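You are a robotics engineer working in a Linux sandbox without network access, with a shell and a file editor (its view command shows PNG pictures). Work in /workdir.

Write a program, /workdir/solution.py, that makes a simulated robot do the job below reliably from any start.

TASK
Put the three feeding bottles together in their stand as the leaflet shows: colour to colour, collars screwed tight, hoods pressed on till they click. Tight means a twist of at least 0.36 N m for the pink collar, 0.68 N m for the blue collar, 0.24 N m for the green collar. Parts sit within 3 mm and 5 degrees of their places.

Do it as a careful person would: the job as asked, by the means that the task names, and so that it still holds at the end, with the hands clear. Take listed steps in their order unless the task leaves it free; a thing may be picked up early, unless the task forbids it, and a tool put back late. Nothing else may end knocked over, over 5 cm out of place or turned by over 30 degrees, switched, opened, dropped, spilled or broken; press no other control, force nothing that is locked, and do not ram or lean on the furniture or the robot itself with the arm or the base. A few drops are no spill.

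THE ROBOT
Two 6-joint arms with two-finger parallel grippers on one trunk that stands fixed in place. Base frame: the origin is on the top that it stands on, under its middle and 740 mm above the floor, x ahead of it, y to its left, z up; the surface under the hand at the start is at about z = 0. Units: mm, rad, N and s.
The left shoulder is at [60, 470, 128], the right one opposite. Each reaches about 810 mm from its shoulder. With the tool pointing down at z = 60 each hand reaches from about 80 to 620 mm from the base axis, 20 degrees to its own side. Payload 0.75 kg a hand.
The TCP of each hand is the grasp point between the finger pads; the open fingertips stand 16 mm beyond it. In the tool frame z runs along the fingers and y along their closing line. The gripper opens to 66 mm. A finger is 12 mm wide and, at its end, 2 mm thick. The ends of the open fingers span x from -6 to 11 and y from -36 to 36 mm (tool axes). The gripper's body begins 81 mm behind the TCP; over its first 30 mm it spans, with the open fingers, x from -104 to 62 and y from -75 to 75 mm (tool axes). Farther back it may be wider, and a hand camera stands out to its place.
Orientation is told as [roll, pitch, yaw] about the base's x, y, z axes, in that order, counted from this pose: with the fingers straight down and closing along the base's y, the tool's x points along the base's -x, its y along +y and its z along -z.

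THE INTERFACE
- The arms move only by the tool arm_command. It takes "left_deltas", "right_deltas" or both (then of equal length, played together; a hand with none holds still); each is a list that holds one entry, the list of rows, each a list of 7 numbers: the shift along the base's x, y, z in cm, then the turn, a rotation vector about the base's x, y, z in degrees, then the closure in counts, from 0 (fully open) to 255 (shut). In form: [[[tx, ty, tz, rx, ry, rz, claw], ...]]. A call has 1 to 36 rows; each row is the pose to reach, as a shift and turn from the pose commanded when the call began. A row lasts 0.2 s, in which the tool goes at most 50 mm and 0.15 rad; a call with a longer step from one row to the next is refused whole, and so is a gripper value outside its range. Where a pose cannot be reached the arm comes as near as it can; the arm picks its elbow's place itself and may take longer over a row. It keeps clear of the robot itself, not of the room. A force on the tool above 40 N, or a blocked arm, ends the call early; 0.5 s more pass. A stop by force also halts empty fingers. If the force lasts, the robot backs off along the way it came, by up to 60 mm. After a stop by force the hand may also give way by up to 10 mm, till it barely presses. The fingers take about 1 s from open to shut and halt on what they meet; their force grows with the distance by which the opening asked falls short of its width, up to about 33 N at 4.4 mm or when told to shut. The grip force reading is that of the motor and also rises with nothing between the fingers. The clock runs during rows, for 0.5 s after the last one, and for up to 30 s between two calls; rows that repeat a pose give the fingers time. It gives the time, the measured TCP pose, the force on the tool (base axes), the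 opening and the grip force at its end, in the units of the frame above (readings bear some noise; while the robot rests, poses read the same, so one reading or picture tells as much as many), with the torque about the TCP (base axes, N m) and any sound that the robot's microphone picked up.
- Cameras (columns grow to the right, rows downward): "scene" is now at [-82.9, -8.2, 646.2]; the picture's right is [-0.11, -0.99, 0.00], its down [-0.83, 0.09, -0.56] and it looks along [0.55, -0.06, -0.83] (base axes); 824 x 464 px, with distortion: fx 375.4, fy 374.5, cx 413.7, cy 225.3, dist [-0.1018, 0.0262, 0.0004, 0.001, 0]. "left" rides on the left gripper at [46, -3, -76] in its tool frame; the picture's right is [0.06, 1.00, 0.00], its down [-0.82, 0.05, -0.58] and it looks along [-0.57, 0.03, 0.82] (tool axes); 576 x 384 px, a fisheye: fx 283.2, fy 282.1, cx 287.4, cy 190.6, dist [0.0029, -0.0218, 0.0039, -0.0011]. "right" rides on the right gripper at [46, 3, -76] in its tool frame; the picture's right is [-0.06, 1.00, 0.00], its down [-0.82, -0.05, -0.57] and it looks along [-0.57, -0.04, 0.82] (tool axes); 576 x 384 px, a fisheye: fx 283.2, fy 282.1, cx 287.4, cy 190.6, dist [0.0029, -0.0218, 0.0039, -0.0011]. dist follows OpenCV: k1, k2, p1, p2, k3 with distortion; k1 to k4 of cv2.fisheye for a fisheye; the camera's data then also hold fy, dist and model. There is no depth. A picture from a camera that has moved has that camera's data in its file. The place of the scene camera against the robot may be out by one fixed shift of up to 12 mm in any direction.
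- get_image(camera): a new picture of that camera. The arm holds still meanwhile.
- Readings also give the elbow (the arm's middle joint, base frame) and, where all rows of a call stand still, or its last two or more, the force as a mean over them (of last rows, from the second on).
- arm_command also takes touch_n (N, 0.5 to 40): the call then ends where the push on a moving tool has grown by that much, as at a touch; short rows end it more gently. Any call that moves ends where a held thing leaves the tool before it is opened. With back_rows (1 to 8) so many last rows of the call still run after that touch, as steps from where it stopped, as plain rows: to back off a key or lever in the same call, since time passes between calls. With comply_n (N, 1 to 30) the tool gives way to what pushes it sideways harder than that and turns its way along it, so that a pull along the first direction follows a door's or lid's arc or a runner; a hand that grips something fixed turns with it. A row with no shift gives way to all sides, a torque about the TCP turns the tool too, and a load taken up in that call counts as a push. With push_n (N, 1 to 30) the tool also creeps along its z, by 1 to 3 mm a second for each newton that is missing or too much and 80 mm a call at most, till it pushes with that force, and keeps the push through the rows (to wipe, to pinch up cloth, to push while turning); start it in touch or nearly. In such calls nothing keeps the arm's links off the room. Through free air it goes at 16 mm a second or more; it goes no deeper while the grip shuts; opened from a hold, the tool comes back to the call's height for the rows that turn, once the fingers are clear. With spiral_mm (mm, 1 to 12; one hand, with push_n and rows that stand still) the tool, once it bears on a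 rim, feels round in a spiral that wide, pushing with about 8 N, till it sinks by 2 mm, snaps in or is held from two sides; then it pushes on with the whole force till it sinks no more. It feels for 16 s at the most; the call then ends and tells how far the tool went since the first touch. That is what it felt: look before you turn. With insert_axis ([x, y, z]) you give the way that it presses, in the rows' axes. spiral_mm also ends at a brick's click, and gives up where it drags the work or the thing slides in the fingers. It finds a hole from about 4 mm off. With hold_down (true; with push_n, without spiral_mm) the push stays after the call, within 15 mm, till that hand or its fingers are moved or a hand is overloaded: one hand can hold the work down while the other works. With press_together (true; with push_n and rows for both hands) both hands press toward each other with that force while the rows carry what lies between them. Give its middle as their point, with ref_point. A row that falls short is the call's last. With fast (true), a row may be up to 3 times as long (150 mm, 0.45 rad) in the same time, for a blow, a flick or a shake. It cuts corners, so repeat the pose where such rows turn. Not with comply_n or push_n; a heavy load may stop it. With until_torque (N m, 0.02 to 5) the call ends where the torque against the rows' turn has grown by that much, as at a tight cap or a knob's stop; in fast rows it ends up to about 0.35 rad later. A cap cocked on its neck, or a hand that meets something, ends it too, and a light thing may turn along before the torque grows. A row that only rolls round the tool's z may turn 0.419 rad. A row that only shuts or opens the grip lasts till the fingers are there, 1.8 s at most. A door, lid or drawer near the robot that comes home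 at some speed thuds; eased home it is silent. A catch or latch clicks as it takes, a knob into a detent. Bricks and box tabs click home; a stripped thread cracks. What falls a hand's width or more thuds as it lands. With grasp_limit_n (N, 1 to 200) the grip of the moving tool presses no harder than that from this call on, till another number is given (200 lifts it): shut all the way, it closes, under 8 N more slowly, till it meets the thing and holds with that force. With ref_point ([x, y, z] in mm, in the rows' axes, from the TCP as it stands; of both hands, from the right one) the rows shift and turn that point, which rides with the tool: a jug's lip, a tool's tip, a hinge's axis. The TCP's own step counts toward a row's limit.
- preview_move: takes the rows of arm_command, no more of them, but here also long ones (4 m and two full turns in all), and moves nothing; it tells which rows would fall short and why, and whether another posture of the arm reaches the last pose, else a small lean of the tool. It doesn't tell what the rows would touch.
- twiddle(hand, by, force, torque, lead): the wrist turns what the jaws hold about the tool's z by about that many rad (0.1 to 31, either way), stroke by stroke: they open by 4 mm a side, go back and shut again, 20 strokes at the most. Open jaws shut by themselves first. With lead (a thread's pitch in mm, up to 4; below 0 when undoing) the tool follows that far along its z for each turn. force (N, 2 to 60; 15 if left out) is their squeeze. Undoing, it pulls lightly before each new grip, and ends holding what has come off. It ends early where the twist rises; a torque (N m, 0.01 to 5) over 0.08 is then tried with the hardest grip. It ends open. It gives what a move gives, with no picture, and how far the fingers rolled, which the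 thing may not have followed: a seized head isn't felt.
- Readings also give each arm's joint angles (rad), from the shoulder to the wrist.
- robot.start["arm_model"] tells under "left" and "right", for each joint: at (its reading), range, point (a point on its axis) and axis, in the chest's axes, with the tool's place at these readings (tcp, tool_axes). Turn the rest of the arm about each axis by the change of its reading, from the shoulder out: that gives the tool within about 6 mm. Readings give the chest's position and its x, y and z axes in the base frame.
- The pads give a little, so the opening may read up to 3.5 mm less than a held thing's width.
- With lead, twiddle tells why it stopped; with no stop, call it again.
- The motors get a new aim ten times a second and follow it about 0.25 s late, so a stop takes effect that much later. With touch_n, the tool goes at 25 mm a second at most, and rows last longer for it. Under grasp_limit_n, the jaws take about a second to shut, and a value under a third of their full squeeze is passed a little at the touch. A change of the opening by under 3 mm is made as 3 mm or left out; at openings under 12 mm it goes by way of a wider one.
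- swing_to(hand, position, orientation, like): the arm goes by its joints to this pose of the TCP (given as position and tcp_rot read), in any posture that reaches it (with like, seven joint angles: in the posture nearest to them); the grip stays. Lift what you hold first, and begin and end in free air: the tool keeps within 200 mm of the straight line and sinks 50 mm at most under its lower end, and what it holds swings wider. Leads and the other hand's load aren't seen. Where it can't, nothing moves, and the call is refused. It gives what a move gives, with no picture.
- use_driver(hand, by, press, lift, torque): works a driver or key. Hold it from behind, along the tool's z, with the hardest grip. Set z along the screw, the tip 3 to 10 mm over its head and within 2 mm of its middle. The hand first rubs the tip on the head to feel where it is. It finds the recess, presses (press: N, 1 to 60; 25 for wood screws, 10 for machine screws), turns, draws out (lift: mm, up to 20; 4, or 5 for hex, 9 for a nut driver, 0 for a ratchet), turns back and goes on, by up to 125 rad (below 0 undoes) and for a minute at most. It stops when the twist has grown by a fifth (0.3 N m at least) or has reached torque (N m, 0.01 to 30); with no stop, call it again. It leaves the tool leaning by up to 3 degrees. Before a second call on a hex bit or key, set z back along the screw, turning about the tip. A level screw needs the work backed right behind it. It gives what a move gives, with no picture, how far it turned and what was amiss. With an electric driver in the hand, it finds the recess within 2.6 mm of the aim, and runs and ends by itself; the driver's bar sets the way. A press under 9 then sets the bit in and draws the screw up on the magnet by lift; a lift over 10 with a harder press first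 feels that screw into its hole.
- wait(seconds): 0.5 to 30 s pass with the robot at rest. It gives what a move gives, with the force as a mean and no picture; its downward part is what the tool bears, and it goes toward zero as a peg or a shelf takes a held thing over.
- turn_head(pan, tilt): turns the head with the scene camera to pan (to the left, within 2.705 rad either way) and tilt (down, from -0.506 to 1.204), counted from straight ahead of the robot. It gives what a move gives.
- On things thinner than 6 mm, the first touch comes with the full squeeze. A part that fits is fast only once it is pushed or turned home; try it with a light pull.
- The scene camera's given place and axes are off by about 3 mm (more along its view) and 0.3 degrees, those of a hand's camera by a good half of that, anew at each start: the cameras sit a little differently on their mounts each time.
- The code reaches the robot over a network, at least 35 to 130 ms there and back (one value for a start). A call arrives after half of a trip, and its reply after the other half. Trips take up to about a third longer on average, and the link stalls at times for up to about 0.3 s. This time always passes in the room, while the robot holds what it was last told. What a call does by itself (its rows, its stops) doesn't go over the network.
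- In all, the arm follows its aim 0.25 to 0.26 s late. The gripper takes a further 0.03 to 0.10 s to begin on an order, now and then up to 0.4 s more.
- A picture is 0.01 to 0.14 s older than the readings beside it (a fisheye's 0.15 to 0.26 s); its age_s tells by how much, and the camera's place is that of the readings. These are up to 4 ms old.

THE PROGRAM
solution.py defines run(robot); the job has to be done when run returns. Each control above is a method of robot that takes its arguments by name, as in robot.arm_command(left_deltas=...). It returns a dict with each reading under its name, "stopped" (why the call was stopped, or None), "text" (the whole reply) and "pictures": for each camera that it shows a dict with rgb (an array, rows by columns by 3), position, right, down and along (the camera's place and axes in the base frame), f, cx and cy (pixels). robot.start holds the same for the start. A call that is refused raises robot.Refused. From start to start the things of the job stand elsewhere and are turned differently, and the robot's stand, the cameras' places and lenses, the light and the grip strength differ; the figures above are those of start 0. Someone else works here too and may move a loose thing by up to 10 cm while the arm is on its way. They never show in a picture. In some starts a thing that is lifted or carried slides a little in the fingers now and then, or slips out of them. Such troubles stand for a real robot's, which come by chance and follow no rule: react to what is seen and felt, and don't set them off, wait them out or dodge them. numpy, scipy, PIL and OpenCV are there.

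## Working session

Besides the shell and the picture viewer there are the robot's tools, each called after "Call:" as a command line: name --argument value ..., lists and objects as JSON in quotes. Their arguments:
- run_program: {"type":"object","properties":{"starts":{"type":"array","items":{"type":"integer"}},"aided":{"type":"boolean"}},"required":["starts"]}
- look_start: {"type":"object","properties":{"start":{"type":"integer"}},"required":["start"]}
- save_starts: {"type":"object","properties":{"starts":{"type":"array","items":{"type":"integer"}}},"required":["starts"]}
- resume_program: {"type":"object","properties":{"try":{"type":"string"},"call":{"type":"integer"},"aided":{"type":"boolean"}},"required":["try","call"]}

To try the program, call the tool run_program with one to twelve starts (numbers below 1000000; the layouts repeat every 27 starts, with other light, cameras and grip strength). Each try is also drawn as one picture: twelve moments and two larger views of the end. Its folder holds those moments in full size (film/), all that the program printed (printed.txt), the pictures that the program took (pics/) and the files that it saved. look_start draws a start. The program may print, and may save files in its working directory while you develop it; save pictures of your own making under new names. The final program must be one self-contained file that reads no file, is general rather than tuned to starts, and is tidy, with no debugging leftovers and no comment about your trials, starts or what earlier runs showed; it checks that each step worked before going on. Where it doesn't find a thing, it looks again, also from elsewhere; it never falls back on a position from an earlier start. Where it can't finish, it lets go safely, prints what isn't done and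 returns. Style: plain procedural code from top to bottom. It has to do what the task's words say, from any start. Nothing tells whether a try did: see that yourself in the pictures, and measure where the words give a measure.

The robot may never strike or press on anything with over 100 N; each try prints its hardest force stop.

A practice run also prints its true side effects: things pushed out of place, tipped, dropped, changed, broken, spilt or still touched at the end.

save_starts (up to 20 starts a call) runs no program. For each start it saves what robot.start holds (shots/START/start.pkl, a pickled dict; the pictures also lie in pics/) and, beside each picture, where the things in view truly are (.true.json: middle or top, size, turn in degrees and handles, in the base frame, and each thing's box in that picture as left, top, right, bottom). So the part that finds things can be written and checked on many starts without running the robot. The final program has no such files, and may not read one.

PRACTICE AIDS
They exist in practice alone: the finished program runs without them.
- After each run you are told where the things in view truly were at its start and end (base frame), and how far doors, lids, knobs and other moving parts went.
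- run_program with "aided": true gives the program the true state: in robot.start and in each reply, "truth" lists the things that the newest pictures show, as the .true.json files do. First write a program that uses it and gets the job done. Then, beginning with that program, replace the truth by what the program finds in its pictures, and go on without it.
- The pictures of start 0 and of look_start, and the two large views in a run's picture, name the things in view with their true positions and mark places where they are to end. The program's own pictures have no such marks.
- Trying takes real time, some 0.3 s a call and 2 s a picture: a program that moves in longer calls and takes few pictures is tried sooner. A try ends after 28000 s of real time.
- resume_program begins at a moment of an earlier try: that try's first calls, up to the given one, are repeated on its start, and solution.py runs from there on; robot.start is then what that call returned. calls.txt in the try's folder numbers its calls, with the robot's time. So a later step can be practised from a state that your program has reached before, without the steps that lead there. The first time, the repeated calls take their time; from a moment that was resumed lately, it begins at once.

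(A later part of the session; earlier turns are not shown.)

```bash
cd /workdir && cat src/p3*.py src/p4*.py | grep -n -E '#|"""' | cut -c1-170
```

```text
3:# ---------------------------------------------------------------- shapes
8:# Cross-sections: radius and height above the foot, anticlockwise.
18:BAND = (77.0, 94.0)     # the only coloured stretch of a bottle
20:THINGS = []     # each: kind, colour, foot, axis, and the ring that it is seated over, if any
21:ROOM = {}       # the mat, the leaflet and the cloth
33:    """Height of the lowest point of a thing above its foot."""
59:    """The outline seen from an eye in the thing's xz plane: points, outward normals, which are coloured."""
95:# ---------------------------------------------------------------- cameras
98:MOUNT = {}      # per hand: its camera's place and axes in the tool frame, as told
99:GAINS = {}      # per camera: the white balance
117:    """Where a picture was truly taken from, given the errors of arms and cameras."""
144:    """Where the ray through a pixel comes down to a height; None if it doesn't."""
163:    """How surely these values are of a colour, from 0 to 1."""
176:    """For each pixel: how far the camera sees there before an arm is in the way."""
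197:    """A new picture, with the place from which it was taken."""
211:# ---------------------------------------------------------------- fitting shapes to pictures
213:# Edges are sought mainly in the hue, which shading and shadows leave alone.
218:    """The part of a thing's outline that a picture can show, and how much of the whole that is."""
247:    """For each outline point: how far outward the picture's edge lies (px), and how clear it is."""
256:    if "squash" in thing:       # a gripped teat is seen against other teats, and its own shade
269:    """Which share of the things' visible outline the pictures bear out, and how many outlines' worth they show."""
285:    """The shift in the picture (px) that lays the things' outlines best on their colours, and how well."""
309:    """Slides things level, by up to reach (mm), to where a picture shows their colours."""
324:    """How the world seems to shift and turn in a picture with each of the errors."""
336:    """A least-squares step that heeds the prior spread and discounts misses beyond the tolerance."""
353:    """Fits rigid bodies to the edges in the pictures, and with them the arms' errors or else the cameras' play.
356:    """
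394:# ---------------------------------------------------------------- finding things
396:TABLE = np.array([[230, -660], [720, 660]])     # where things are looked for
401:    """The picture laid out on GRID at a height."""
406:    """Centre and axes of a bright rectangle in a top view, from its typical pixels and its sides up to some x."""
428:    """How far inside the mat's edge a point lies."""
438:    """Finds the mat, the leaflet on its dark base and the cloth in the scene picture."""
457:    """Sets each camera's gains so that the mat has the same colour in all of them."""
472:    """Kind and colour of all that isn't known at present."""
481:    """Clears the pixels that show a flat sheet, which spans the y and z of its axes."""
491:    """Size (mm2) and centre pixel of each patch of a colour over the table that no known thing explains."""
513:    """The axes with which a thing may stand or lie."""
521:    """The pictures that show a thing best."""
531:    """Whether a supposed thing would be where a known one is, or off the table, or is just a fold of the cloth."""
540:    """A mild preference among rival poses: for small parts that stand, and against any that sink into the mat."""
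547:    """The missing thing, in the pose, that fits a patch of colour best; with its support."""
575:    """Adds to THINGS whatever of the missing things these pictures show."""
594:    """A thing as a body for fitting; one that stands flat is put straight and kept so."""
605:    """A first estimate of the arms' errors, from where the hands' pictures show the things' colours."""
621:    """Finds all things, and with them the errors of the arms and cameras; views[0] is the scene's."""
```

```bash
cd /workdir; ls /tmp/bash_jobs.1000/6be59141195b; cat /tmp/bash_jobs.1000/6be59141195b/rc; cat /tmp/bash_jobs.1000/6be59141195b/stdout; ps aux | grep fake.py | head; tail -n 12 /tmp/a.log /tmp/b.log | cut -c1-220; ls -lt /tmp/f21 /tmp/f6 | head -20
```

```text
pid
rc
stderr
stdout
waiter
0
2365 solution.py
==> /tmp/a.log <==
setbacks 109 bugs 0 undone 3
21 clock 1693 calls 1424 [(4, [np.float64(0.69)], True), (4, [np.float64(0.96)], True), (3, [], False)] hits 0

==> /tmp/b.log <==
setbacks 3 bugs 0 undone 0
6 clock 822 calls 677 [(4, [np.float64(0.73)], True), (4, [np.float64(1.02)], True), (4, [np.float64(0.69)], True)] hits 0
agent     8335  0.0  0.0   4320  2668 ?        S    20:25   0:00 grep fake.py
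==> /tmp/a.log <==
setbacks 109 bugs 0 undone 3
21 clock 1693 calls 1424 [(4, [np.float64(0.69)], True), (4, [np.float64(0.96)], True), (3, [], False)] hits 0

==> /tmp/b.log <==
setbacks 3 bugs 0 undone 0
6 clock 822 calls 677 [(4, [np.float64(0.73)], True), (4, [np.float64(1.02)], True), (4, [np.float64(0.69)], True)] hits 0
/tmp/f6:
total 3868
-rw-r--r-- 1 agent agent   46818 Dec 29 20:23 out.txt
-rw-r--r-- 1 agent agent 3674471 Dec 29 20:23 log.pkl
drwxr-xr-x 2 agent agent   12288 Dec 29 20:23 pics
-rw-r--r-- 1 agent agent   10643 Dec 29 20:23 ck0672.pkl
-rw-r--r-- 1 agent agent   10646 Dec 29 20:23 ck0657.pkl
-rw-r--r-- 1 agent agent   10339 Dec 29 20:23 ck0632.pkl
-rw-r--r-- 1 agent agent   10342 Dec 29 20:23 ck0617.pkl
-rw-r--r-- 1 agent agent   10036 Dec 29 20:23 ck0591.pkl
-rw-r--r-- 1 agent agent   10016 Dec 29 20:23 ck0576.pkl
-rw-r--r-- 1 agent agent    9553 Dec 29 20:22 ck0528.pkl
-rw-r--r-- 1 agent agent    9526 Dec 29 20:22 ck0478.pkl
-rw-r--r-- 1 agent agent    9621 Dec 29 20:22 ck0426.pkl
-rw-r--r-- 1 agent agent    9568 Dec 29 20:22 ck0348.pkl
-rw-r--r-- 1 agent agent    9267 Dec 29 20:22 ck0324.pkl
-rw-r--r-- 1 agent agent    8967 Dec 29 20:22 ck0301.pkl
-rw-r--r-- 1 agent agent    8964 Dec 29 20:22 ck0276.pkl
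-rw-r--r-- 1 agent agent    8658 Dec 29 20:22 ck0253.pkl
-rw-r--r-- 1 agent agent    8188 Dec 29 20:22 ck0202.pkl
```

```bash
cd /workdir && grep "Setback" /tmp/f21/out.txt | sort | uniq -c | sort -rn; grep -n "Setback" /tmp/f21/out.txt | head -20; wc -l /tmp/f21/out.txt; sed -n 30,200p fake.py | cut -c1-260
```

```text
     36 Setback: force
     32 Setback: the right arm is held up
     16 Setback: can't see how the blue hood sits in the hand
     11 Setback: the left arm is held up
     11 Setback: the blue hood needs another grip
      3 Setback: the held thing left the tool
121:Setback: the held thing left the tool
243:Setback: the held thing left the tool
398:Setback: the held thing left the tool
407:Setback: the left arm is held up
412:Setback: the left arm is held up
417:Setback: the left arm is held up
456:Setback: can't see how the blue hood sits in the hand
461:Setback: the right arm is held up
466:Setback: the right arm is held up
471:Setback: the right arm is held up
501:Setback: the blue hood needs another grip
514:Setback: can't see how the blue hood sits in the hand
519:Setback: the right arm is held up
524:Setback: the right arm is held up
529:Setback: the right arm is held up
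566:Setback: can't see how the blue hood sits in the hand
571:Setback: the right arm is held up
576:Setback: the right arm is held up
581:Setback: the right arm is held up
615:Setback: can't see how the blue hood sits in the hand
1779 /tmp/f21/out.txt
        m=s.m
        for r in s.rings() if t['kind']!='ring' else []:
            d=np.linalg.norm((t['foot']-r['foot'])[:2]); st=[u for u in s.stack(r['colour']) if u is not t]
            if d<18 and len(st)==m.PARTS.index(t['kind']):
                z=r['foot'][2]+m.SEAT[t['kind']]; c={'bottle':22,'teat':6,'collar':10.5,'hood':6}[t['kind']]
                if d<2 or t['foot'][2]<z+c-1.5 or (t['kind']=='hood' and d<6.5): return z,r,True
                return z+c,r,False
        return m.floor_at(t['foot'])-m.lowest_point(t['kind'],t['axis'])+10*(t['kind']=='ring'),None,False
    def release(s,h):
        m=s.m; mode,things=s.held[h][:2]; s.held[h]=None; s.tz=0
        if mode=='fixed': return
        for t in things:
            t.pop('squash',None); z,r,inside=s.rest_z(t)
            if t['foot'][2]-z>15:
                print('FAKE: dropped',m.name_of(t),round(t['foot'][2]-z)); a=s.g.random()*6.3; t['foot']=t['foot']+s.g.normal(0,25,3)
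                t['axis']=np.array([np.cos(a),np.sin(a),-0.2*(t['kind']=='teat')]) if t['kind']=='bottle' or (t['kind']!='collar' and s.g.random()<0.5) else m.UP*s.g.choice([1,1,-1]) if t['kind']!='teat' else m.UP; t['axis']=m.unit(t['axis'])
                for _ in range(50):
                    if m.cylinder_distances(m.hull_points(t)*[1,1,0]+[0,0,20],m.obstacles([u for u in s.T if u is not t])).min()>3: break
                    t['foot']=t['foot']+s.g.normal(0,20,3)
                z,r,inside=m.floor_at(t['foot'])-m.lowest_point(t['kind'],t['axis']),None,False
            t['foot']=np.append(t['foot'][:2],z)
            if m.lean_of(t['axis'])<15: t['axis']=m.UP
            if inside: t['ring']=r['colour']; t['foot']=r['foot']+m.SEAT[t['kind']]*m.UP
    def grip(s,h,claw):
        m=s.m; want=66-0.26*claw; p,R=s.pose(h); c=p+R@m.GRIP_POINT; W={'ring':4.5,'bottle':52,'teat':23,'collar':54.3,'hood':53}
        if s.held[h]:
            if want>s.w[h]+2: s.release(h); s.w[h]=want
            return
        if want<s.w[h]:
            for t in sorted(s.T,key=lambda t:-['ring','bottle','teat','collar','hood'].index(t['kind'])):
                l=(c-t['foot'])@t['axis']; d=c-t['foot']-l*t['axis']; k=t['kind']
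                if 2<l<m.HEIGHT[k]-2 and want<W[k] and (abs(np.linalg.norm(d)-30)<9 if k=='ring' else np.linalg.norm(d)<12):
                    s.w[h]=W[k]
                    if t['ring'] and (k!='teat'): s.held[h]=('fixed',t,np.arctan2(-R[0,1],R[1,1])); return
                    t['ring']=None; ts=s.rings() if k=='ring' else [t]
                    if k!='ring': t['foot']=t['foot']+R[:,1]*(d@R[:,1])
                    s.held[h]=('free',ts,[((u['foot']-p)@R,u['axis']@R) for u in ts]); return
        s.w[h]=want
    def go(s,h,p,R,claw):
        m=s.m; qc=m.inverse(m.AS_READ[h],p,R); sag,band=m.joint_lag(h,qc); band=band*(1+s.g.normal(0,0.12,6)); s.q[h]=np.clip(s.q[h],qc-sag-band,qc-sag+band); s.F[h]=np.zeros(3)
        H=s.held[h]; p,R=s.pose(h)
        if H and H[0]=='free':
            t=H[1][0]; was=t['foot']; t['foot']=np.append((p+R@H[2][0][0])[:2],was[2]); z=s.rest_z(t)[0]; pen=z-(p+R@H[2][0][0])[2]
            if pen>0 and was[2]>z-8: p=p+pen*m.UP; s.q[h]=m.inverse(m.ARM[h],p,R); s.F[h]=pen*1.5*m.UP
            if s.trouble and s.g.random()<0.01 and t['kind']!='ring': H[2][0]=(H[2][0][0]-4*m.UP@R,H[2][0][1]); print('FAKE: slid')
            for u,(f,a) in zip(H[1],H[2]): u['foot']=p+R@f; u['axis']=R@a
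            if t['kind']=='teat': t['squash']=np.eye(3)-(1-23/29)*np.outer(R[:,1],R[:,1])
            if s.trouble and s.g.random()<0.004*s.trouble and t['kind']!='ring': print('FAKE: slip'); s.release(h); s.w[h]=0.; s.slipped=True
        elif H:
            t=H[1]; pen=t['foot'][2]+{'collar':11,'hood':15}.get(t['kind'],-99)-(p+R@m.GRIP_POINT)[2]
            if t['kind']=='collar':
                a=np.arctan2(-R[0,1],R[1,1]); t['angle']=t.get('angle',0)+np.degrees((H[2]-a+np.pi)%(2*np.pi)-np.pi); s.held[h]=('fixed',t,a)
                s.tz=0.1+max(t['angle']-760,0)*0.06; t['tz']=max(t.get('tz',0),s.tz); t['foot']=np.append(t['foot'][:2],18+117.5-6*min(t['angle']/760,1))
            if pen>0:
                s.q[h]=m.inverse(m.ARM[h],p+pen*m.UP,R); J=m.jacobian(m.ARM[h],s.q[h])[2]; s.F[h]=pen/np.sum(J*J/m.STIFFNESS)*m.UP
                if t['kind']=='hood' and s.F[h][2]>22 and not t.get('snap'): t['snap']=True; s.heard='snap'
        elif s.w[h]<3:
            for t in s.T:
                tip=p+R@np.array([6.,0,16]); pen=t['foot'][2]+48.5-tip[2]
                if t['kind']=='hood' and t['ring'] and np.linalg.norm((tip-t['foot'])[:2])<13 and 0<pen<90:
                    s.q[h]=m.inverse(m.ARM[h],p+pen*m.UP,R); J=m.jacobian(m.ARM[h],s.q[h])[2]; s.F[h]=pen/np.sum(J*J/m.STIFFNESS)*m.UP
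                    if s.F[h][2]>22 and not t.get('snap'): t['snap']=True; s.heard='snap'
        s.grip(h,claw); s.claw[h]=claw
        if not s.held[h]:
            c,r=m.arm_balls(h,s.q[h],s.w[h]); gp=p+R@m.GRIP_POINT
            for t in s.T:
                if np.linalg.norm(m.middle_of(t)-gp)>45+(t['kind']=='bottle')*60 and (m.cylinder_distances(c,m.obstacles([t])[:len(m.BULK[t['kind']])])-r).min()<-3: print('FAKE: HIT',h,m.name_of(t),s.n)
    def swing_to(s,hand,position,orientation,like): s.n+=1; s.t+=0.8; assert len(like)==7; s.cmd[hand]=(np.array(position),Rotation.from_euler('xyz',orientation).as_matrix()@s.m.FINGERS_DOWN); s.go(hand,*s.cmd[hand],s.claw[hand]); return s.rd()
    def turn_head(s,pan,tilt): s.n+=1; s.head=(pan,tilt); return s.rd()
    def wait(s,seconds): s.n+=1; s.t+=seconds; return s.rd()
    def arm_command(s,**k):
        m=s.m; s.n+=1; rows={h:np.array(k[h+'_deltas'][0]) for h in m.HANDS if h+'_deltas' in k}; stop=None; tz=s.tz; base=dict(s.cmd)
        assert set(k)<={'left_deltas','right_deltas','until_torque','touch_n','grasp_limit_n'} and len({len(a) for a in rows.values()})==1
        for a in rows.values():
            assert 1<=len(a)<=36 and np.isfinite(a).all() and np.linalg.norm(np.diff(np.vstack([[0,0,0],a[:,:3]]),axis=0),axis=1).max()<5 and 0<=a[:,6].min() and a[:,6].max()<=255
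            r=Rotation.from_rotvec(np.vstack([[0,0,0],a[:,3:6]]),degrees=True); assert (r[1:]*r[:-1].inv()).magnitude().max()<0.15
        if s.trouble and len(a)>10 and s.g.random()<0.02*s.trouble:
            loose=[t for t in s.T if not t['ring'] and t['kind']!='ring' and not any(H and H[0]=='free' and H[1][0] is t for H in s.held.values())]
            if loose:
                t=loose[s.g.integers(len(loose))]; u=dict(t,foot=t['foot']+np.append(s.g.uniform(-70,70,2),0))
                if m.on_mat(u['foot'])>30 and m.on_mat(t['foot'])>10 and m.cylinder_distances(m.hull_points(u),m.obstacles([x for x in s.T if x is not t])).min()>8: t['foot']=u['foot']; print('FAKE: moved',m.name_of(t))
        for i in range(len(a)):
            s.t+=0.2
            for h,a in rows.items():
                s.cmd[h]=(base[h][0]+10*a[i,:3],Rotation.from_rotvec(a[i,3:6],degrees=True).as_matrix()@base[h][1]); s.go(h,*s.cmd[h],a[i,6])
                if s.F[h][2]>min(40,k.get('touch_n',99)): stop='force'
            if 'until_torque' in k and s.tz>max(tz,0.1)+k['until_torque']: stop='torque'
            if s.__dict__.pop('slipped',0): stop='the held thing left the tool'
            if stop:
                for h in m.HANDS: s.cmd[h]=m.forward(m.AS_READ[h],s.q[h]+m.joint_lag(h,s.q[h])[0])[:2]
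                break
        s.t+=0.6; return s.rd(stop)
    def truth(s):
        m=s.m; out=[]
        for t in s.T:
            if t['kind']!='ring': out.append(dict(name=m.name_of(t).replace('bottle','feeding bottle'),centre=list(m.middle_of(t)),size=1,yaw=0,tilt=round(m.lean_of(t['axis']))))
        a,b,c=s.rings(); d=c['foot']-a['foot']
        return out+[dict(name='bottle stand',centre=list(b['foot']+[0,0,6]),size=1,yaw=np.degrees(np.arctan2(d[1],d[0])),tilt=0)]
    def get_image(s,camera):
        m=s.m; s.n+=1; s.t+=0.1; pic={k:v for k,v in s.cam[camera].items()}
        if camera=='scene':
            A=m.about(2,s.head[0])@m.about(1,s.head[1])@np.array([[0,-1,0],[0,0,-1],[1,0,0.]]).T; P=np.array([-77.1,0.1,652.6])
        else:
            p,R=m.forward(m.AS_READ[camera],s.q[camera])[:2]; P,A=p+R@m.MOUNT[camera][0],R@m.MOUNT[camera][1]
        pic.update(position=P.round(1),right=A[:,0].round(3),down=A[:,1].round(3),along=A[:,2].round(3)); K=2
        v=dict(camera=camera,told=(P,A),joints=s.q.get(camera),fisheye=camera!='scene',dist=pic['dist'],focal=K*np.array([pic['f'],pic['fy']]),centre=K*(np.array([pic['cx'],pic['cy']])+.5)-.5); v['place'],v['axes']=m.camera_pose(v,s.err)
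        H,W=pic['rgb'].shape[:2]; im=np.full((H*K,W*K,3),(160,158,155),np.uint8); E=v['place']
        def paint(Q,C):
            ok=((Q-E)@v['axes'][:,2]).min(1)>(-30 if v['fisheye'] else 60); X=np.round(m.project(v,Q[ok])*16).astype(np.int32)
            for x,c in zip(X,np.broadcast_to(C,(len(Q),3))[ok].tolist()):
                if np.abs(x).max()<16*4000: cv2.fillConvexPoly(im,x,c,8,4)
        def sheet(c,a,b,C,n=10):
            u=np.linspace(-1,1,n+1); g=c+u[:,None,None]*a+u[None,:,None]*b; paint(np.stack([g[:-1,:-1],g[1:,:-1],g[1:,1:],g[:-1,1:]],2).reshape(-1,4,3),np.array(C))
        c,A_,hf=m.ROOM['mat']; sheet(c+[0,0,8],A_[:,0]*150,A_[:,1]*350,(135,150,165),16)
        c,A_,hf=m.ROOM['easel']; sheet((c+A_@[40,0,0])*[1,1,0]+[0,0,2],A_[:,0]*96,A_[:,1]*210,(35,33,30))
        a,b,c=[r['foot'] for r in s.rings()]; d=m.unit(c-a); sheet(b,d*130,np.cross(m.UP,d)*45,(225,225,222))
        Qs=[];Cs=[]; an=np.arange(33)*np.pi/16; U=np.column_stack([np.cos(an),np.sin(an),0*an])
        for t in s.T+[dict(kind='hood',colour='o',foot=np.array([r[0],r[1],0]),axis=m.UP,squash=np.diag([3.2,3.2,1.6])) for r in m.ROOM['cloth'][::3]]:
            pr=m.PROFILES[t['kind']]; Fr=m.frame_of(t['axis'])
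            for (r0,z0),(r1,z1) in zip(pr,np.roll(pr,-1,0)):
                if r0==r1==0 or (t['kind']=='bottle' and z0!=77): continue
                for f0,f1 in zip(*(lambda u:(u[:-1],u[1:]))(np.linspace(0,1,int(np.hypot(r1-r0,z1-z0)/7)+2))):
                    ring=[(U*(r0+(r1-r0)*f)+m.UP*(z0+(z1-z0)*f))@Fr.T@t.get('squash',np.eye(3))+t['foot'] for f in(f0,f1)]
                    Q=np.stack([ring[0][:-1],ring[0][1:],ring[1][1:],ring[1][:-1]],1); N=m.unit(m.unit(U[:-1]+U[1:])*(z1-z0)-m.UP*(r1-r0))@Fr.T; ok=np.sum(N*(E-Q.mean(1)),1)>0
                    Qs.append(Q[ok]); Cs.append(np.outer(0.85+0.15*N[ok,2],RGB.get(t['colour'],(200,115,35))))
            if t['kind']=='bottle' and (m.middle_of(t)-E)@v['axes'][:,2]>20:
                mk=np.zeros(im.shape[:2],np.uint8)
                for (r0,z0),(r1,z1) in zip(pr[1:-2],pr[2:-1]): cv2.fillConvexPoly(mk,cv2.convexHull(np.round(m.project(v,np.vstack([U*r0+m.UP*z0,U*r1+m.UP*z1])@Fr.T+t['foot'])).astype(np.int32)),1)
                im[mk>0]=np.minimum(im[mk>0].astype(int)+18,255)
        for h in m.HANDS:
            c,r=m.arm_balls(h,s.q[h],s.w[h])
            if h==camera: c,r=c[:m.ON_FINGERS],r[:m.ON_FINGERS]
            d=m.unit(c-E); a=m.unit(np.cross(d,[0.1,0.2,1]))*r[:,None]*0.9; b=np.cross(d,a); Qs.append(np.stack([c+a,c+b,c-a,c-b],1)); Cs.append(np.full((len(c),3),20))
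        Q=np.vstack(Qs); C=np.vstack(Cs); o=np.argsort(-np.linalg.norm(Q.mean(1)-E,axis=1)); paint(Q[o],C[o])
        pic['rgb']=np.clip(cv2.resize(im,(W,H),interpolation=cv2.INTER_AREA)+s.g.normal(0,2,(H,W,3)),0,255).astype(np.uint8)
        if os.path.isdir('pics'): cv2.imwrite('pics/%03d_%s.png'%(s.n+1,camera),pic['rgb'][:,:,::-1])
        return dict(pictures={camera:pic},truth=s.truth(),stopped=None)
if __name__=='__main__':
    for n in map(int,sys.argv[2:]):
        os.system(f'rm -rf /tmp/f{n}'); os.makedirs(f'/tmp/f{n}'); os.chdir(f'/tmp/f{n}'); f=Fake(n,float(sys.argv[1]))
        import tracer; sol=fresh(); sol.LIMIT=9999; tracer.install(sol.__dict__); sol.run(f)
        print(n,'clock %.0f calls %d'%(f.t,f.n),[(len(f.stack(c)),[round(t['tz'],2) for t in f.stack(c) if 'tz' in t],any(t.get('snap') for t in f.stack(c))) for c in f.m.COLOURS],'hits',open('out.txt').read().count('HIT'),flush=True)
```

```bash
cd /workdir && sed -n 372,520p /tmp/f21/out.txt | cut -c1-230
```

```text
 490   597   push 4 tip [-1.2 -1.1 -0.5] F [0.0 0.0 3.5] w -0.3
 491   598   push 12 tip [-3.3 -3.7 -0.4] F [0.0 0.0 8.2] w -0.3
 492   599   push 18 tip [-2.7 -2.8 -0.5] F [ 0.0  0.0 11.7] w -0.3
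 493   600   push 23 tip [-0.7 -1.7 -0.5] F [ 0.0  0.0 20.1] w -0.3
      ! 494 None | snap
 494   601   push 28 tip [-1.7 -3.3 -0.5] F [ 0.0  0.0 29.7] w -0.3
 495   602   push 28 tip [ 4.3  4.2 -0.5] F [0.0 0.0 2.5] w -0.3
 499   604   follow_stand ->  err [-0.2  0.1  0.1]  err [ 0.2  0.5 -0.0] 
 499   604  transfer  <blue hood [513.5 308.6   7.5] 0°> <blue hood [462.3 -60.9 146.1] 0° in blue>
 499   604   watching_joints -> right [ 497.1 -189.7  167.4] axes(tilt 42 head 104) 
 504   610   follow_stand ->  err [-0.2  0.6  0.2]  err [0.2 0.8 0.1] 
 504   610   refit -> <blue hood [513.2 308.9   7.4] 0°> err [ 0.2 -0.1 -0.3] true z 32 tilt 0 yaw 0 sup 1.00 
 504   610   pick_up  left <blue hood [513.2 308.9   7.4] 0°> axes(tilt 54 head -45)
 505   612    settle -> [-0.4  0.1 -0.7] F [0.0 0.0 0.0] w 66.0 
 506   613    close_on -> left hood F [0.0 0.0 0.8] w 53.0 
 508   615    check_hold -> <blue hood [513.7 308.4  62.9] 0°> err [ 0.5 -0.3 -0.5] true z 88 tilt 0 yaw 0 in tool [15.7  0.1 17.4] [-46.3   0.1 -33.8] sup 1.00 w 53.0 
 508   615   put_in  left <blue hood [462.3 -60.9 146.1] 0° in blue>
 512   619    follow_stand ->  err [ 0.1  0.1 -0.3]  err [ 0.5  0.4 -0.3] 
 512   619    check_hold -> <blue hood [462.4 -61.1 200.3] 0°> err [ 0.3 -0.2 -0.7] true z 225 tilt 0 yaw 0 in tool [15.8 -0.0 17.4] [-46.3   0.1 -33.7] sup 1.00 w 53.0 
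 512   619    seat_seen -> off [-0.1  0.3 54.7] lean 0.1 seat-nominal [-0.1 -0.4 -0.2] sup 1.00/0.8 1.00/0.4 1.00/0.8 err [ 0.3 -0.2 -0.7] true z 225 tilt 0 yaw 0 
 512   619    hook_on {} attempt 0
 513   621     settle -> [ 0.2 -0.2  1.9] F [0.0 0.0 0.0] w 53.0 
 514   622     settle -> [-0.3 -0.5 -0.5] F [0.0 0.0 0.0] w 53.0 
FAKE: slip
      ! 515 the held thing left the tool | None
 515   622      ease X miss [-7.1 -5.6 -0.0] turn 0.2 F [0.0 0.0 0.0] w 53.0
Setback: the held thing left the tool
 515   622  put_back  left
 518   625   check_hold -> <blue hood [463.7 -60.9 195.1] 17°> err [ 1.8  0.7 48.9] true z 169 tilt 16 yaw 0 in tool [15.8 -0.1 17.4] [-46.2   0.1 -33.9] sup 0.00 w 53.0 
 518   625   put_down  left <blue hood [513.2 308.9   7.4] 0°>
 519   626    command_anew -> right off [-0.0  0.0  0.0] 
 521   630    command_anew -> left off [-0.1 -0.2  0.5] 
FAKE: moved green hood
      ! 522 None | snap
 523   636    command_anew -> left off [ 0.1 -0.1 82.0] 
Setback: the left arm is held up
 523   636  put_back  left
 525   637   check_hold -> <blue hood [512.5 309.1 144.4] 0°> err [ 44.8 366.4  -0.7] true z 169 tilt 16 yaw 0 in tool [15.8 -0.1 17.4] [-46.2   0.1 -33.9] sup 0.00 w 53.0 
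 525   637   put_down  left <blue hood [513.2 308.9   7.4] 0°>
 527   640    command_anew -> left off [ 0.1 -0.8 82.0] 
Setback: the left arm is held up
 527   640  put_back  left
 529   641   check_hold -> <blue hood [513.2 308.6 144.5] 0°> err [ 45.5 365.9  -0.7] true z 169 tilt 16 yaw 0 in tool [15.8 -0.1 17.4] [-46.2   0.1 -33.9] sup 0.00 w 53.0 
 529   641   put_down  left <blue hood [513.2 308.9   7.4] 0°>
 531   644    command_anew -> left off [ 0.1 -0.3 82.0] 
Setback: the left arm is held up
      ! 532 force | None
 534   650  look_around 
 535   651   command_anew -> left off [-0.1  0.0  0.4] 
 539   655   search -> missing [] 
 539   655  look_around -> missing []
            <pink hood [379.1 -75.8 145.8] 0° in pink> err [ 0.6  0.3 -0.3] true z 170 tilt 0 yaw 0
            <pink ring [379.0 -75.7  17.8] 0°> err [ 0.5  0.4 -0.3]
            <pink collar [379.0 -75.6 129.3] 0° in pink> err [ 0.5  0.5 -0.2] true z 141 tilt 0 yaw 0
            <pink bottle [379.0 -75.7  17.8] 0° in pink> err [ 0.4  0.3 -0.3] true z 81 tilt 0 yaw 0
            <blue collar [462.5 -60.9 129.3] 0° in blue> err [ 0.2  0.5 -0.2] true z 141 tilt 0 yaw 0
            <blue ring [462.5 -61.0  17.8] 0°> err [ 0.3  0.3 -0.3]
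            <blue bottle [462.5 -61.0  17.8] 0° in blue> err [ 0.2  0.3 -0.3] true z 81 tilt 0 yaw 0
            <green hood [381.4 175.8   7.6] 0°> err [-27.1 -37.5  -0.1] true z 32 tilt 0 yaw 0
            <green ring [546.1 -46.5  17.8] 0°> err [ 0.1  0.1 -0.3]
            <green bottle [546.1 -46.5  17.8] 0° in green> err [-0.0  0.1 -0.3] true z 81 tilt 0 yaw 0
            <latex teat [378.9 -75.7 136.8] 0° in pink> err [ 0.3  0.3 -0.3] true z 160 tilt 0 yaw 0
            <latex teat [462.5 -61.0 136.8] 0° in blue> err [ 0.2  0.4 -0.3] true z 160 tilt 0 yaw 0
            <latex teat [ 511.9 -152.3   29.4] 101°> err [-0.0  0.3  0.0] true z 25 tilt 101 yaw 0
            <green collar [ 394.8 -291.1   31.1] 179°> err [-0.3  0.5  0.1] true z 19 tilt 180 yaw 0
            <blue hood [462.8 -60.5 145.9] 13°> err [-0.3  0.0  0.1] true z 169 tilt 16 yaw 0 
 539   655  transfer  <blue hood [462.8 -60.5 145.9] 13°> <blue hood [462.5 -61.0 145.8] 0° in blue>
 539   655   watching_joints -> left [433.6  70.8 167.3] axes(tilt 42 head -76) 
 541   660   command_anew -> right off [-0.2 -0.0 -0.1] 
 545   663   follow_stand ->  err [-0.2  0.4 -0.1]  err [ 0.2  0.5 -0.2] 
 545   663    search -> missing [] 
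 545   663   find_again -> <green hood [381.4 175.8   7.6] 0°> => <green hood [409.0 211.6   8.6] 1°> err [ 0.3 -1.4  0.9] true z 32 tilt 0 yaw 0 
 545   663     search -> missing [] 
 545   663    find_again -> <blue hood [462.2 -60.8 145.9] 16°> => <blue hood [461.9 -60.9 146.0] 15°> err [-0.8  0.2  0.0] true z 169 tilt 16 yaw 0 
 545   663   refit -> <blue hood [461.9 -60.9 146.0] 15°> err [-0.8  0.2  0.0] true z 169 tilt 16 yaw 0 sup 1.00 
 545   663    seat_seen -> off [-0.0  0.2 -0.1] lean 16.4 seat-nominal [-0.1 -0.1  0.0] sup 1.00/0.7 1.00/0.2 1.00/0.7 err [-0.1  0.6 -0.2] true z 169 tilt 16 yaw 0 
 545   663   check_seated -> False 
 545   663   pick_up  right <blue hood [462.1 -60.8 145.9] 16°> axes(tilt 21 head 30)
 546   665    settle -> [-0.4  0.0 -0.3] F [0.0 0.0 0.0] w 66.0 
 547   666    close_on -> right hood F [0.0 0.0 0.3] w 53.0 
 549   668    check_hold -> <blue hood [462.7 -61.5 201.9] 16°> err [ 0.4 -0.1 55.8] true z 169 tilt 16 yaw 0 in tool [12.5 -0.0 19.9] [-34.9   0.0 -45.5] sup 0.02 w 53.0 
 549   668   put_in  right <blue hood [462.5 -61.0 145.8] 0° in blue>
 553   672    follow_stand ->  err [ 0.0  0.6 -0.2]  err [ 0.5  0.6 -0.2] 
 553   672    check_hold -> <blue hood [462.5 -61.0 200.3] 0°> err [-5.2 -3.7 55.2] true z 169 tilt 16 yaw 0 in tool [12.5 -0.0 19.9] [-34.9   0.0 -45.5] sup 0.01 w 53.0 
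Setback: can't see how the blue hood sits in the hand
 553   672  put_back  right
 555   673   check_hold -> <blue hood [462.5 -61.0 200.3] 0°> err [-5.2 -3.7 55.2] true z 169 tilt 16 yaw 0 in tool [12.5 -0.0 19.9] [-34.9   0.0 -45.5] sup 0.01 w 53.0 
 555   673   put_down  right <blue hood [ 510.0 -270.0    8.0] 0°>
 558   680    command_anew -> right off [-0.6 -0.1 82.4] 
Setback: the right arm is held up
 558   680  put_back  right
 560   681   check_hold -> <blue hood [ 510.1 -270.9  145.4] 0°> err [  42.5 -213.5    0.3] true z 169 tilt 16 yaw 0 in tool [12.5 -0.0 19.9] [-34.9   0.0 -45.5] sup 0.00 w 53.0 
 560   681   put_down  right <blue hood [ 510.0 -315.0    8.0] 0°>
 562   684    command_anew -> right off [ 0.1 -0.3 82.4] 
Setback: the right arm is held up
 562   684  put_back  right
 564   685   check_hold -> <blue hood [ 509.7 -315.5  145.4] 0°> err [  42.1 -258.2    0.3] true z 169 tilt 16 yaw 0 in tool [12.5 -0.0 19.9] [-34.9   0.0 -45.5] sup 0.00 w 53.0 
 564   685   put_down  right <blue hood [ 510.0 -285.0    8.0] 0°>
 566   688    command_anew -> right off [-0.2  0.2 82.3] 
Setback: the right arm is held up
      ! 567 force | None
 569   694  look_around 
 570   695   command_anew -> right off [ 0.0 -0.0  0.0] 
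 574   697   search -> missing [] 
 574   697  look_around -> missing []
            <pink hood [379.1 -75.4 145.8] 0° in pink> err [ 0.5  0.6 -0.2] true z 170 tilt 0 yaw 0
            <pink ring [379.0 -75.4  17.8] 0°> err [ 0.5  0.6 -0.2]
            <pink collar [379.0 -75.2 129.3] 0° in pink> err [ 0.4  0.8 -0.2] true z 141 tilt 0 yaw 0
            <pink bottle [379.0 -75.4  17.8] 0° in pink> err [ 0.4  0.6 -0.2] true z 81 tilt 0 yaw 0
            <blue collar [462.4 -60.5 129.4] 0° in blue> err [ 0.1  0.9 -0.1] true z 141 tilt 0 yaw 0
            <blue ring [462.5 -60.7  17.9] 0°> err [ 0.2  0.7 -0.2]
            <blue bottle [462.5 -60.7  17.9] 0° in blue> err [ 0.1  0.6 -0.2] true z 81 tilt 0 yaw 0
            <green ring [546.0 -46.1  17.9] 0°> err [ 0.0  0.6 -0.2]
            <green bottle [546.0 -46.1  17.9] 0° in green> err [-0.1  0.5 -0.2] true z 81 tilt 0 yaw 0
            <latex teat [378.8 -75.4 136.8] 0° in pink> err [ 0.2  0.7 -0.2] true z 160 tilt 0 yaw 0
            <latex teat [462.5 -60.6 136.9] 0° in blue> err [ 0.2  0.8 -0.2] true z 160 tilt 0 yaw 0
            <latex teat [ 511.9 -152.3   29.4] 101°> err [-0.0  0.3  0.0] true z 25 tilt 101 yaw 0
            <green collar [ 394.8 -291.1   31.1] 179°> err [-0.3  0.5  0.1] true z 19 tilt 180 yaw 0
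            <green hood [409.0 211.6   8.6] 1°> err [ 0.3 -1.4  0.9] true z 32 tilt 0 yaw 0
            <blue hood [462.7 -60.7 145.8] 14°> err [-0.4 -0.1  0.0] true z 169 tilt 16 yaw 0 
 574   697  transfer  <blue hood [462.7 -60.7 145.8] 14°> <blue hood [462.5 -60.7 145.9] 0° in blue>
 574   697   watching_joints -> left [433.6  71.2 167.3] axes(tilt 42 head -76) 
 575   698   command_anew -> left off [-0.1 -0.0  0.1] 
 580   705   follow_stand ->  err [ 0.0  0.3 -0.0]  err [ 0.4  0.5 -0.2] 
 580   705     search -> missing [] 
 580   705    find_again -> <blue hood [462.3 -61.0 145.9] 16°> => <blue hood [462.3 -61.0 146.1] 15°> err [-0.3 -0.0  0.2] true z 169 tilt 16 yaw 0 
 580   705   refit -> <blue hood [462.3 -61.0 146.1] 15°> err [-0.3 -0.0  0.2] true z 169 tilt 16 yaw 0 sup 1.00 
 580   705    seat_seen -> off [ 0.1  0.1 -0.0] lean 16.3 seat-nominal [-0.2 -0.1 -0.1] sup 1.00/0.7 1.00/0.3 0.99/0.7 err [ 0.1  0.5 -0.2] true z 169 tilt 16 yaw 0 
 580   705   check_seated -> False 
Setback: the blue hood needs another grip
 580   705  transfer  <blue hood [462.3 -60.9 145.9] 16°> <blue hood [462.5 -60.9 146.0] 0° in blue>
 584   707   follow_stand ->  err [-0.0  0.3  0.0]  err [ 0.4  0.4 -0.1] 
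 584   707   refit -> <blue hood [462.3 -61.2 145.9] 16°> err [ 0.0  0.4 -0.2] true z 169 tilt 16 yaw 0 sup 1.00 
 584   707    seat_seen -> off [ 0.1 -0.1 -0.0] lean 16.4 seat-nominal [-0.2 -0.0 -0.3] sup 1.00/0.7 1.00/0.3 1.00/0.7 err [ 0.1  0.6 -0.3] true z 169 tilt 16 yaw 0 
 584   707   check_seated -> False 
 584   707   pick_up  right <blue hood [462.4 -61.0 145.8] 16°> axes(tilt 23 head 59)
 585   709    settle -> [ 0.4 -0.2 -0.4] F [0.0 0.0 0.0] w 66.0 
 586   710    close_on -> right hood F [0.0 0.0 1.1] w 53.0 
 588   712    check_hold -> <blue hood [462.2 -60.9 201.6] 16°> err [-0.1  0.6 55.5] true z 169 tilt 16 yaw 0 in tool [12.1  0.0 20.2] [-34.7  -0.0 -45.6] sup 0.02 w 53.0 
 588   712   put_in  right <blue hood [462.5 -60.9 146.0] 0° in blue>
 592   715    follow_stand ->  err [ 0.1  0.4 -0.0]  err [ 0.5  0.5 -0.2] 
 592   715    check_hold -> <blue hood [462.7 -61.2 201.5] 0°> err [-5.0 -3.9 56.3] true z 169 tilt 16 yaw 0 in tool [12.1  0.0 20.2] [-34.7  -0.0 -45.6] sup 0.01 w 53.0 
Setback: can't see how the blue hood sits in the hand
 592   715  put_back  right
 594   716   check_hold -> <blue hood [462.7 -61.2 201.5] 0°> err [-5.0 -3.9 56.3] true z 169 tilt 16 yaw 0 in tool [12.1  0.0 20.2] [-34.7  -0.0 -45.6] sup 0.01 w 53.0 
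 594   716   put_down  right <blue hood [ 510.0 -270.0    8.0] 0°>
 597   724    command_anew -> right off [-0.1 -0.1 82.4] 
Setback: the right arm is held up
 597   724  put_back  right
```

```bash
cd /workdir && sed -n 105,175p /tmp/f21/out.txt | cut -c1-200; grep -n "transfer\|move_aside" /tmp/f21/out.txt | grep -v "blue hood" | cut -c1-170
```

```text
 143   149    seat_seen -> off [-0.8  0.8 -0.5] lean 0.8 seat-nominal [ 0.1 -0.1  0.0] sup 1.00/0.6 1.00/0.4 1.00/0.4 err [ 0.4  0.1 -0.6] true z 160 tilt 1 yaw 0 
 148   152    follow_stand ->  err [ 0.1 -0.2 -0.4]  err [ 0.5  0.1 -0.2] 
 148   152     seat_seen -> off [-0.0  0.2 -0.5] lean 0.1 seat-nominal [ 0.0 -0.0  0.3] sup 0.99/0.9 1.00/0.6 1.00/0.7 err [ 0.4  0.2 -0.4] true z 160 tilt 0 yaw 0 
 148   152    check_seated -> True 
 148   152  transfer  <latex teat [ 601.8 -259.6    7.9] 0°> <latex teat [462.5 -61.3 136.8] 0° in blue>
 148   152   watching_joints -> left [433.6  70.5 158.3] axes(tilt 42 head -76) 
 153   159   follow_stand ->  err [ 0.1  0.0 -0.3]  err [ 0.5  0.3 -0.2] 
 153   159   refit -> <latex teat [ 601.5 -259.5    8.1] 0°> err [-0.5  0.5  0.1] true z 31 tilt 0 yaw 0 sup 1.00 
 153   159   pick_up  right <latex teat [ 601.5 -259.5    8.1] 0°> axes(tilt 23 head -0)
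 154   161    settle -> [ 0.1 -0.0  1.5] F [0.0 0.0 0.0] w 46.0 
 155   162    close_on -> right teat F [0.0 0.0 0.0] w 23.0 
 157   164    check_hold -> <latex teat [ 602.9 -260.2   54.8] 0°> err [-0.2  0.5 -0.4] true z 78 tilt 0 yaw 0 in tool [11.2  0.0 29.0] [-21.7   0.0 -53.0] sup 1.00 w 23.0 
 157   164   put_in  right <latex teat [462.5 -61.3 136.8] 0° in blue>
FAKE: slip
FAKE: dropped latex teat 135
      ! 158 the held thing left the tool | None
Setback: the held thing left the tool
 158   165  put_back  right
 162   171  look_around 
 163   172   command_anew -> left off [0.1 0.2 0.0] 
 165   176   command_anew -> right off [-0.1  0.4  0.6] 
 169   180   search -> missing [] 
 169   180  look_around -> missing []
            <pink hood [ 522.7 -337.4    7.7] 0°> err [-0.2  0.6 -0.1] true z 32 tilt 0 yaw 0
            <pink ring [379.1 -75.7  17.9] 0°> err [ 0.5  0.3 -0.2]
            <pink collar [507.3 174.8   8.4] 1°> err [ 0.3 -0.3 -0.1] true z 20 tilt 0 yaw 0
            <pink bottle [379.1 -75.7  17.9] 0° in pink> err [ 0.5  0.2 -0.2] true z 81 tilt 0 yaw 0
            <blue hood [513.5 308.6   7.5] 0°> err [ 0.6 -0.5 -0.2] true z 32 tilt 0 yaw 0
            <blue collar [600.3 274.6   8.3] 0°> err [ 0.3 -0.5 -0.2] true z 20 tilt 0 yaw 0
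            <blue ring [462.6 -61.1  17.8] 0°> err [ 0.3  0.2 -0.2]
            <blue bottle [462.6 -61.1  17.8] 0° in blue> err [ 0.3  0.2 -0.2] true z 81 tilt 0 yaw 0
            <green collar [ 553.9 -171.8    8.4] 1°> err [-0.1  0.3 -0.1] true z 20 tilt 0 yaw 0
            <green hood [381.4 175.8   7.6] 0°> err [ 0.5 -0.2 -0.1] true z 32 tilt 0 yaw 0
            <green ring [546.1 -46.6  17.8] 0°> err [ 0.1  0.0 -0.3]
            <green bottle [546.1 -46.6  17.8] 0° in green> err [ 0.1 -0.0 -0.3] true z 81 tilt 0 yaw 0
            <latex teat [379.0 -75.8 136.9] 0° in pink> err [ 0.4  0.3 -0.2] true z 160 tilt 0 yaw 0
            <latex teat [ 635.7 -114.0    8.1] 0°> err [-0.3  0.0  0.1] true z 31 tilt 0 yaw 0
            <latex teat [ 511.9 -152.3   29.4] 101°> err [-0.0  0.3  0.0] true z 25 tilt 101 yaw 0 
 169   180  transfer  <latex teat [ 635.7 -114.0    8.1] 0°> <latex teat [462.6 -61.1 136.8] 0° in blue>
 169   180   watching_joints -> left [433.7  70.8 158.3] axes(tilt 42 head -76) 
 174   187   follow_stand ->  err [ 0.2  0.2 -0.3]  err [ 0.6  0.4 -0.2] 
 174   187   refit -> <latex teat [ 635.6 -114.2    8.1] 0°> err [-0.4 -0.1  0.1] true z 31 tilt 0 yaw 0 sup 0.98 
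 174   187   pick_up  right <latex teat [ 635.6 -114.2    8.1] 0°> axes(tilt 37 head 52)
 175   189    settle -> [ 0.8 -0.4  1.8] F [0.0 0.0 0.0] w 46.0 
 176   190    close_on -> right teat F [0.0 0.0 0.1] w 23.0 
 178   192    check_hold -> <latex teat [ 635.3 -112.8   54.6] 0°> err [-0.1  0.1 -0.4] true z 78 tilt 0 yaw 0 in tool [16.5 -0.0 26.3] [-34.6   0.1 -45.7] sup 0.98 w 23.0 
 178   192   put_in  right <latex teat [462.6 -61.1 136.8] 0° in blue>
 182   195    follow_stand ->  err [ 0.1  0.5 -0.2]  err [ 0.5  0.7 -0.2] 
 182   195    check_hold -> <latex teat [462.1 -61.1 181.0] 0°> err [ 0.0  0.5 -0.4] true z 204 tilt 0 yaw 0 in tool [16.5  0.0 26.2] [-34.6   0.0 -45.6] sup 1.00 w 23.0 
 182   195    seat_seen -> off [-0.4  0.4 43.6] lean 0.3 seat-nominal [-0.0 -0.7  0.6] sup 1.00/0.8 1.00/0.4 0.97/0.7 err [ 0.1  0.5 -0.5] true z 204 tilt 0 yaw 0 
 184   198    settle -> [0.3 0.1 0.8] F [0.0 0.0 0.0] w 23.0 
 185   199    lower -> -0.80 (aim -2) off [-0.8 -0.6] F [0.0 0.0 0.5] w 23.0 
 188   199    follow_stand ->  err [ 0.1  0.5 -0.3]  err [ 0.5  0.6 -0.3] 
 188   199    check_hold -> <latex teat [461.8 -62.0 136.6] 1°> err [ 0.1  0.5 -0.4] true z 160 tilt 1 yaw 0 in tool [16.5  0.1 26.3] [-34.5   0.0 -45.7] sup 1.00 w 23.0 
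 188   199    seat_seen -> off [-0.6 -1.1 -0.5] lean 0.8 seat-nominal [-0.2 -0.1  0.3] sup 1.00/0.7 1.00/0.3 1.00/0.5 err [ 0.1  0.6 -0.5] true z 160 tilt 1 yaw 0 
 193   202    follow_stand ->  err [ 0.1  0.4 -0.2]  err [ 0.5  0.6 -0.2] 
 193   202     seat_seen -> off [-0.0 -0.1 -0.5] lean 0.1 seat-nominal [-0.2 -0.2  0.6] sup 1.00/0.9 0.98/0.5 1.00/0.7 err [ 0.0  0.3 -0.2] true z 160 tilt 0 yaw 0 
 193   202    check_seated -> True 
 193   202  move_aside  <latex teat [ 511.9 -152.3   29.4] 101°> <green ring [546.1 -46.2  17.8] 0°> <blue ring [462.5 -60.7  17.9] 0°> <pink ring [379.0 -75.4  17.8] 0°>
 193   202   transfer  <green collar [ 553.9 -171.8    8.4] 1°> <green collar [ 420.0 -285.0    8.0] 0°>
 198   208    follow_stand ->  err [ 0.2  0.1 -0.4]  err [ 0.6  0.2 -0.3] 
 198   208    refit -> <green collar [ 554.0 -171.7    8.3] 0°> err [-0.0  0.4 -0.2] true z 20 tilt 0 yaw 0 sup 1.00 
 198   208    pick_up  right <green collar [ 554.0 -171.7    8.3] 0°> axes(tilt 22 head 83)
 199   210     settle -> [-0.5  0.6  0.6] F [0.0 0.0 0.0] w 66.0 
 202   213     check_hold -> <green collar [ 554.1 -170.8   71.7] 0°> err [-0.0  0.5 -0.4] true z 84 tilt 0 yaw 0 in tool [ 7.4  0.1 17.8] [-21.9  -0.0 -52.9] sup 0.98 w 54.3 
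 202   213    put_down  right <green collar [ 420.0 -285.0    8.0] 0°>
FAKE: slid
 206   218     follow_stand ->  err [-0.3  0.5 -0.4]  err [ 0.1  0.6 -0.3] 
 206   218     check_hold -> <green collar [ 419.9 -284.8   66.3] 0°> err [-0.1  0.7 -0.3] true z 78 tilt 0 yaw 0 in tool [ 9.1  0.1 21.3] [-21.9  -0.1 -52.9] sup 0.98 w 54.3 
 208   221     lower -> -0.08 (aim -2) off [-0.5  0.8] F [0.0 0.0 2.4] w 54.3 
 213   224     follow_stand ->  err [-0.4 -0.2 -0.3]  err [ 0.0 -0.1 -0.3] 
27:  50    53  transfer  <pink bottle [415.8 286.7   8.1] 0°> <pink bottle [378.9 -75.8  18.0] 0° in pink>
47:  75    78  transfer  <blue bottle [ 318.2 -471.1   26.5] 90°> <blue bottle [462.3 -61.5  17.8] 0° in blue>
68: 100   105  transfer  <green bottle [ 448.0 -186.6    8.3] 0°> <green bottle [545.9 -46.3  17.7] 0° in green>
89: 124   128  transfer  <latex teat [636.9  16.8   7.9] 0°> <latex teat [379.2 -75.4 137.0] 0° in pink>
109: 148   152  transfer  <latex teat [ 601.8 -259.6    7.9] 0°> <latex teat [462.5 -61.3 136.8] 0° in blue>
143: 169   180  transfer  <latex teat [ 635.7 -114.0    8.1] 0°> <latex teat [462.6 -61.1 136.8] 0° in blue>
163: 193   202  move_aside  <latex teat [ 511.9 -152.3   29.4] 101°> <green ring [546.1 -46.2  17.8] 0°> <blue ring [462.5 -60.7  17.9] 0°> <pink ring [379.0 -75.4  17.8]
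164: 193   202   transfer  <green collar [ 553.9 -171.8    8.4] 1°> <green collar [ 420.0 -285.0    8.0] 0°>
177: 213   224  move_aside  <latex teat [ 511.9 -152.3   29.4] 101°> <green ring [545.6 -46.8  17.7] 0°> <blue ring [462.1 -61.4  17.8] 0°> <pink ring [378.6 -76.1  17.8]
178: 213   224   transfer  <green collar [ 419.4 -284.0    8.1] 0°> <green collar [ 405.0 -315.0    8.0] 0°>
190: 232   247  move_aside  <latex teat [ 511.9 -152.3   29.4] 101°> <green ring [545.8 -47.0  17.8] 0°> <blue ring [462.3 -61.6  17.9] 0°> <pink ring [378.8 -76.4  17.9]
191: 232   247   transfer  <pink hood [ 522.7 -337.4    7.7] 0°> <pink hood [ 525.0 -300.0    8.0] 0°>
204: 251   264  move_aside  <latex teat [ 511.9 -152.3   29.4] 101°> <green ring [546.1 -46.9  17.9] 0°> <blue ring [462.5 -61.5  18.0] 0°> <pink ring [379.0 -76.2  18.0]
205: 251   264   transfer  <pink hood [ 525.6 -300.5    8.1] 0°> <pink hood [ 510.0 -270.0    8.0] 0°>
218: 270   282  move_aside  <latex teat [ 511.9 -152.3   29.4] 101°> <green ring [545.8 -46.9  17.8] 0°> <blue ring [462.3 -61.5  17.9] 0°> <pink ring [378.8 -76.2  18.0]
219: 270   282   transfer  <pink hood [ 510.3 -270.3    7.9] 0°> <pink hood [ 525.0 -300.0    8.0] 0°>
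232: 289   298  move_aside  <latex teat [ 511.9 -152.3   29.4] 101°> <green ring [545.9 -46.8  17.8] 0°> <blue ring [462.4 -61.5  17.9] 0°> <pink ring [378.9 -76.2  18.0]
233: 289   298   transfer  <green collar [ 405.3 -314.9    8.0] 0°> <green collar [ 390.0 -285.0    8.0] 0°>
264: 307   322  move_aside  <latex teat [ 511.9 -152.3   29.4] 101°> <green ring [545.7 -46.8  17.8] 0°> <blue ring [462.2 -61.4  17.9] 0°> <pink ring [378.7 -76.1  18.0]
265: 307   322  transfer  <pink collar [507.3 174.8   8.4] 1°> <pink collar [378.7 -76.1 135.5] 0° in pink>
286: 332   346  transfer  <blue collar [600.3 274.6   8.3] 0°> <blue collar [462.5 -61.3 135.2] 0° in blue>
339: 456   565  transfer  <pink hood [ 525.0 -300.7    7.9] 0°> <pink hood [379.0 -75.8 145.3] 0° in pink>
899: 838  1008  transfer  <latex teat [ 533.0 -215.4   30.4] 100°> <latex teat [545.8 -47.5 136.6] 0° in green>
923: 863  1033  move_aside  <green collar [ 394.8 -291.1   31.1] 179°> <green ring [546.1 -46.4  17.6] 0°> <blue ring [462.6 -60.9  17.6] 0°> <pink ring [379.1 -75.6  17.
924: 863  1033   transfer  <green collar [ 394.8 -291.1   31.1] 179°> <green collar [ 453.5 -285.0   35.5] 90°>
939: 883  1060  transfer  <green collar [ 452.7 -285.0   35.3] 90°> <green collar [545.7 -46.8 135.1] 0° in green>
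```

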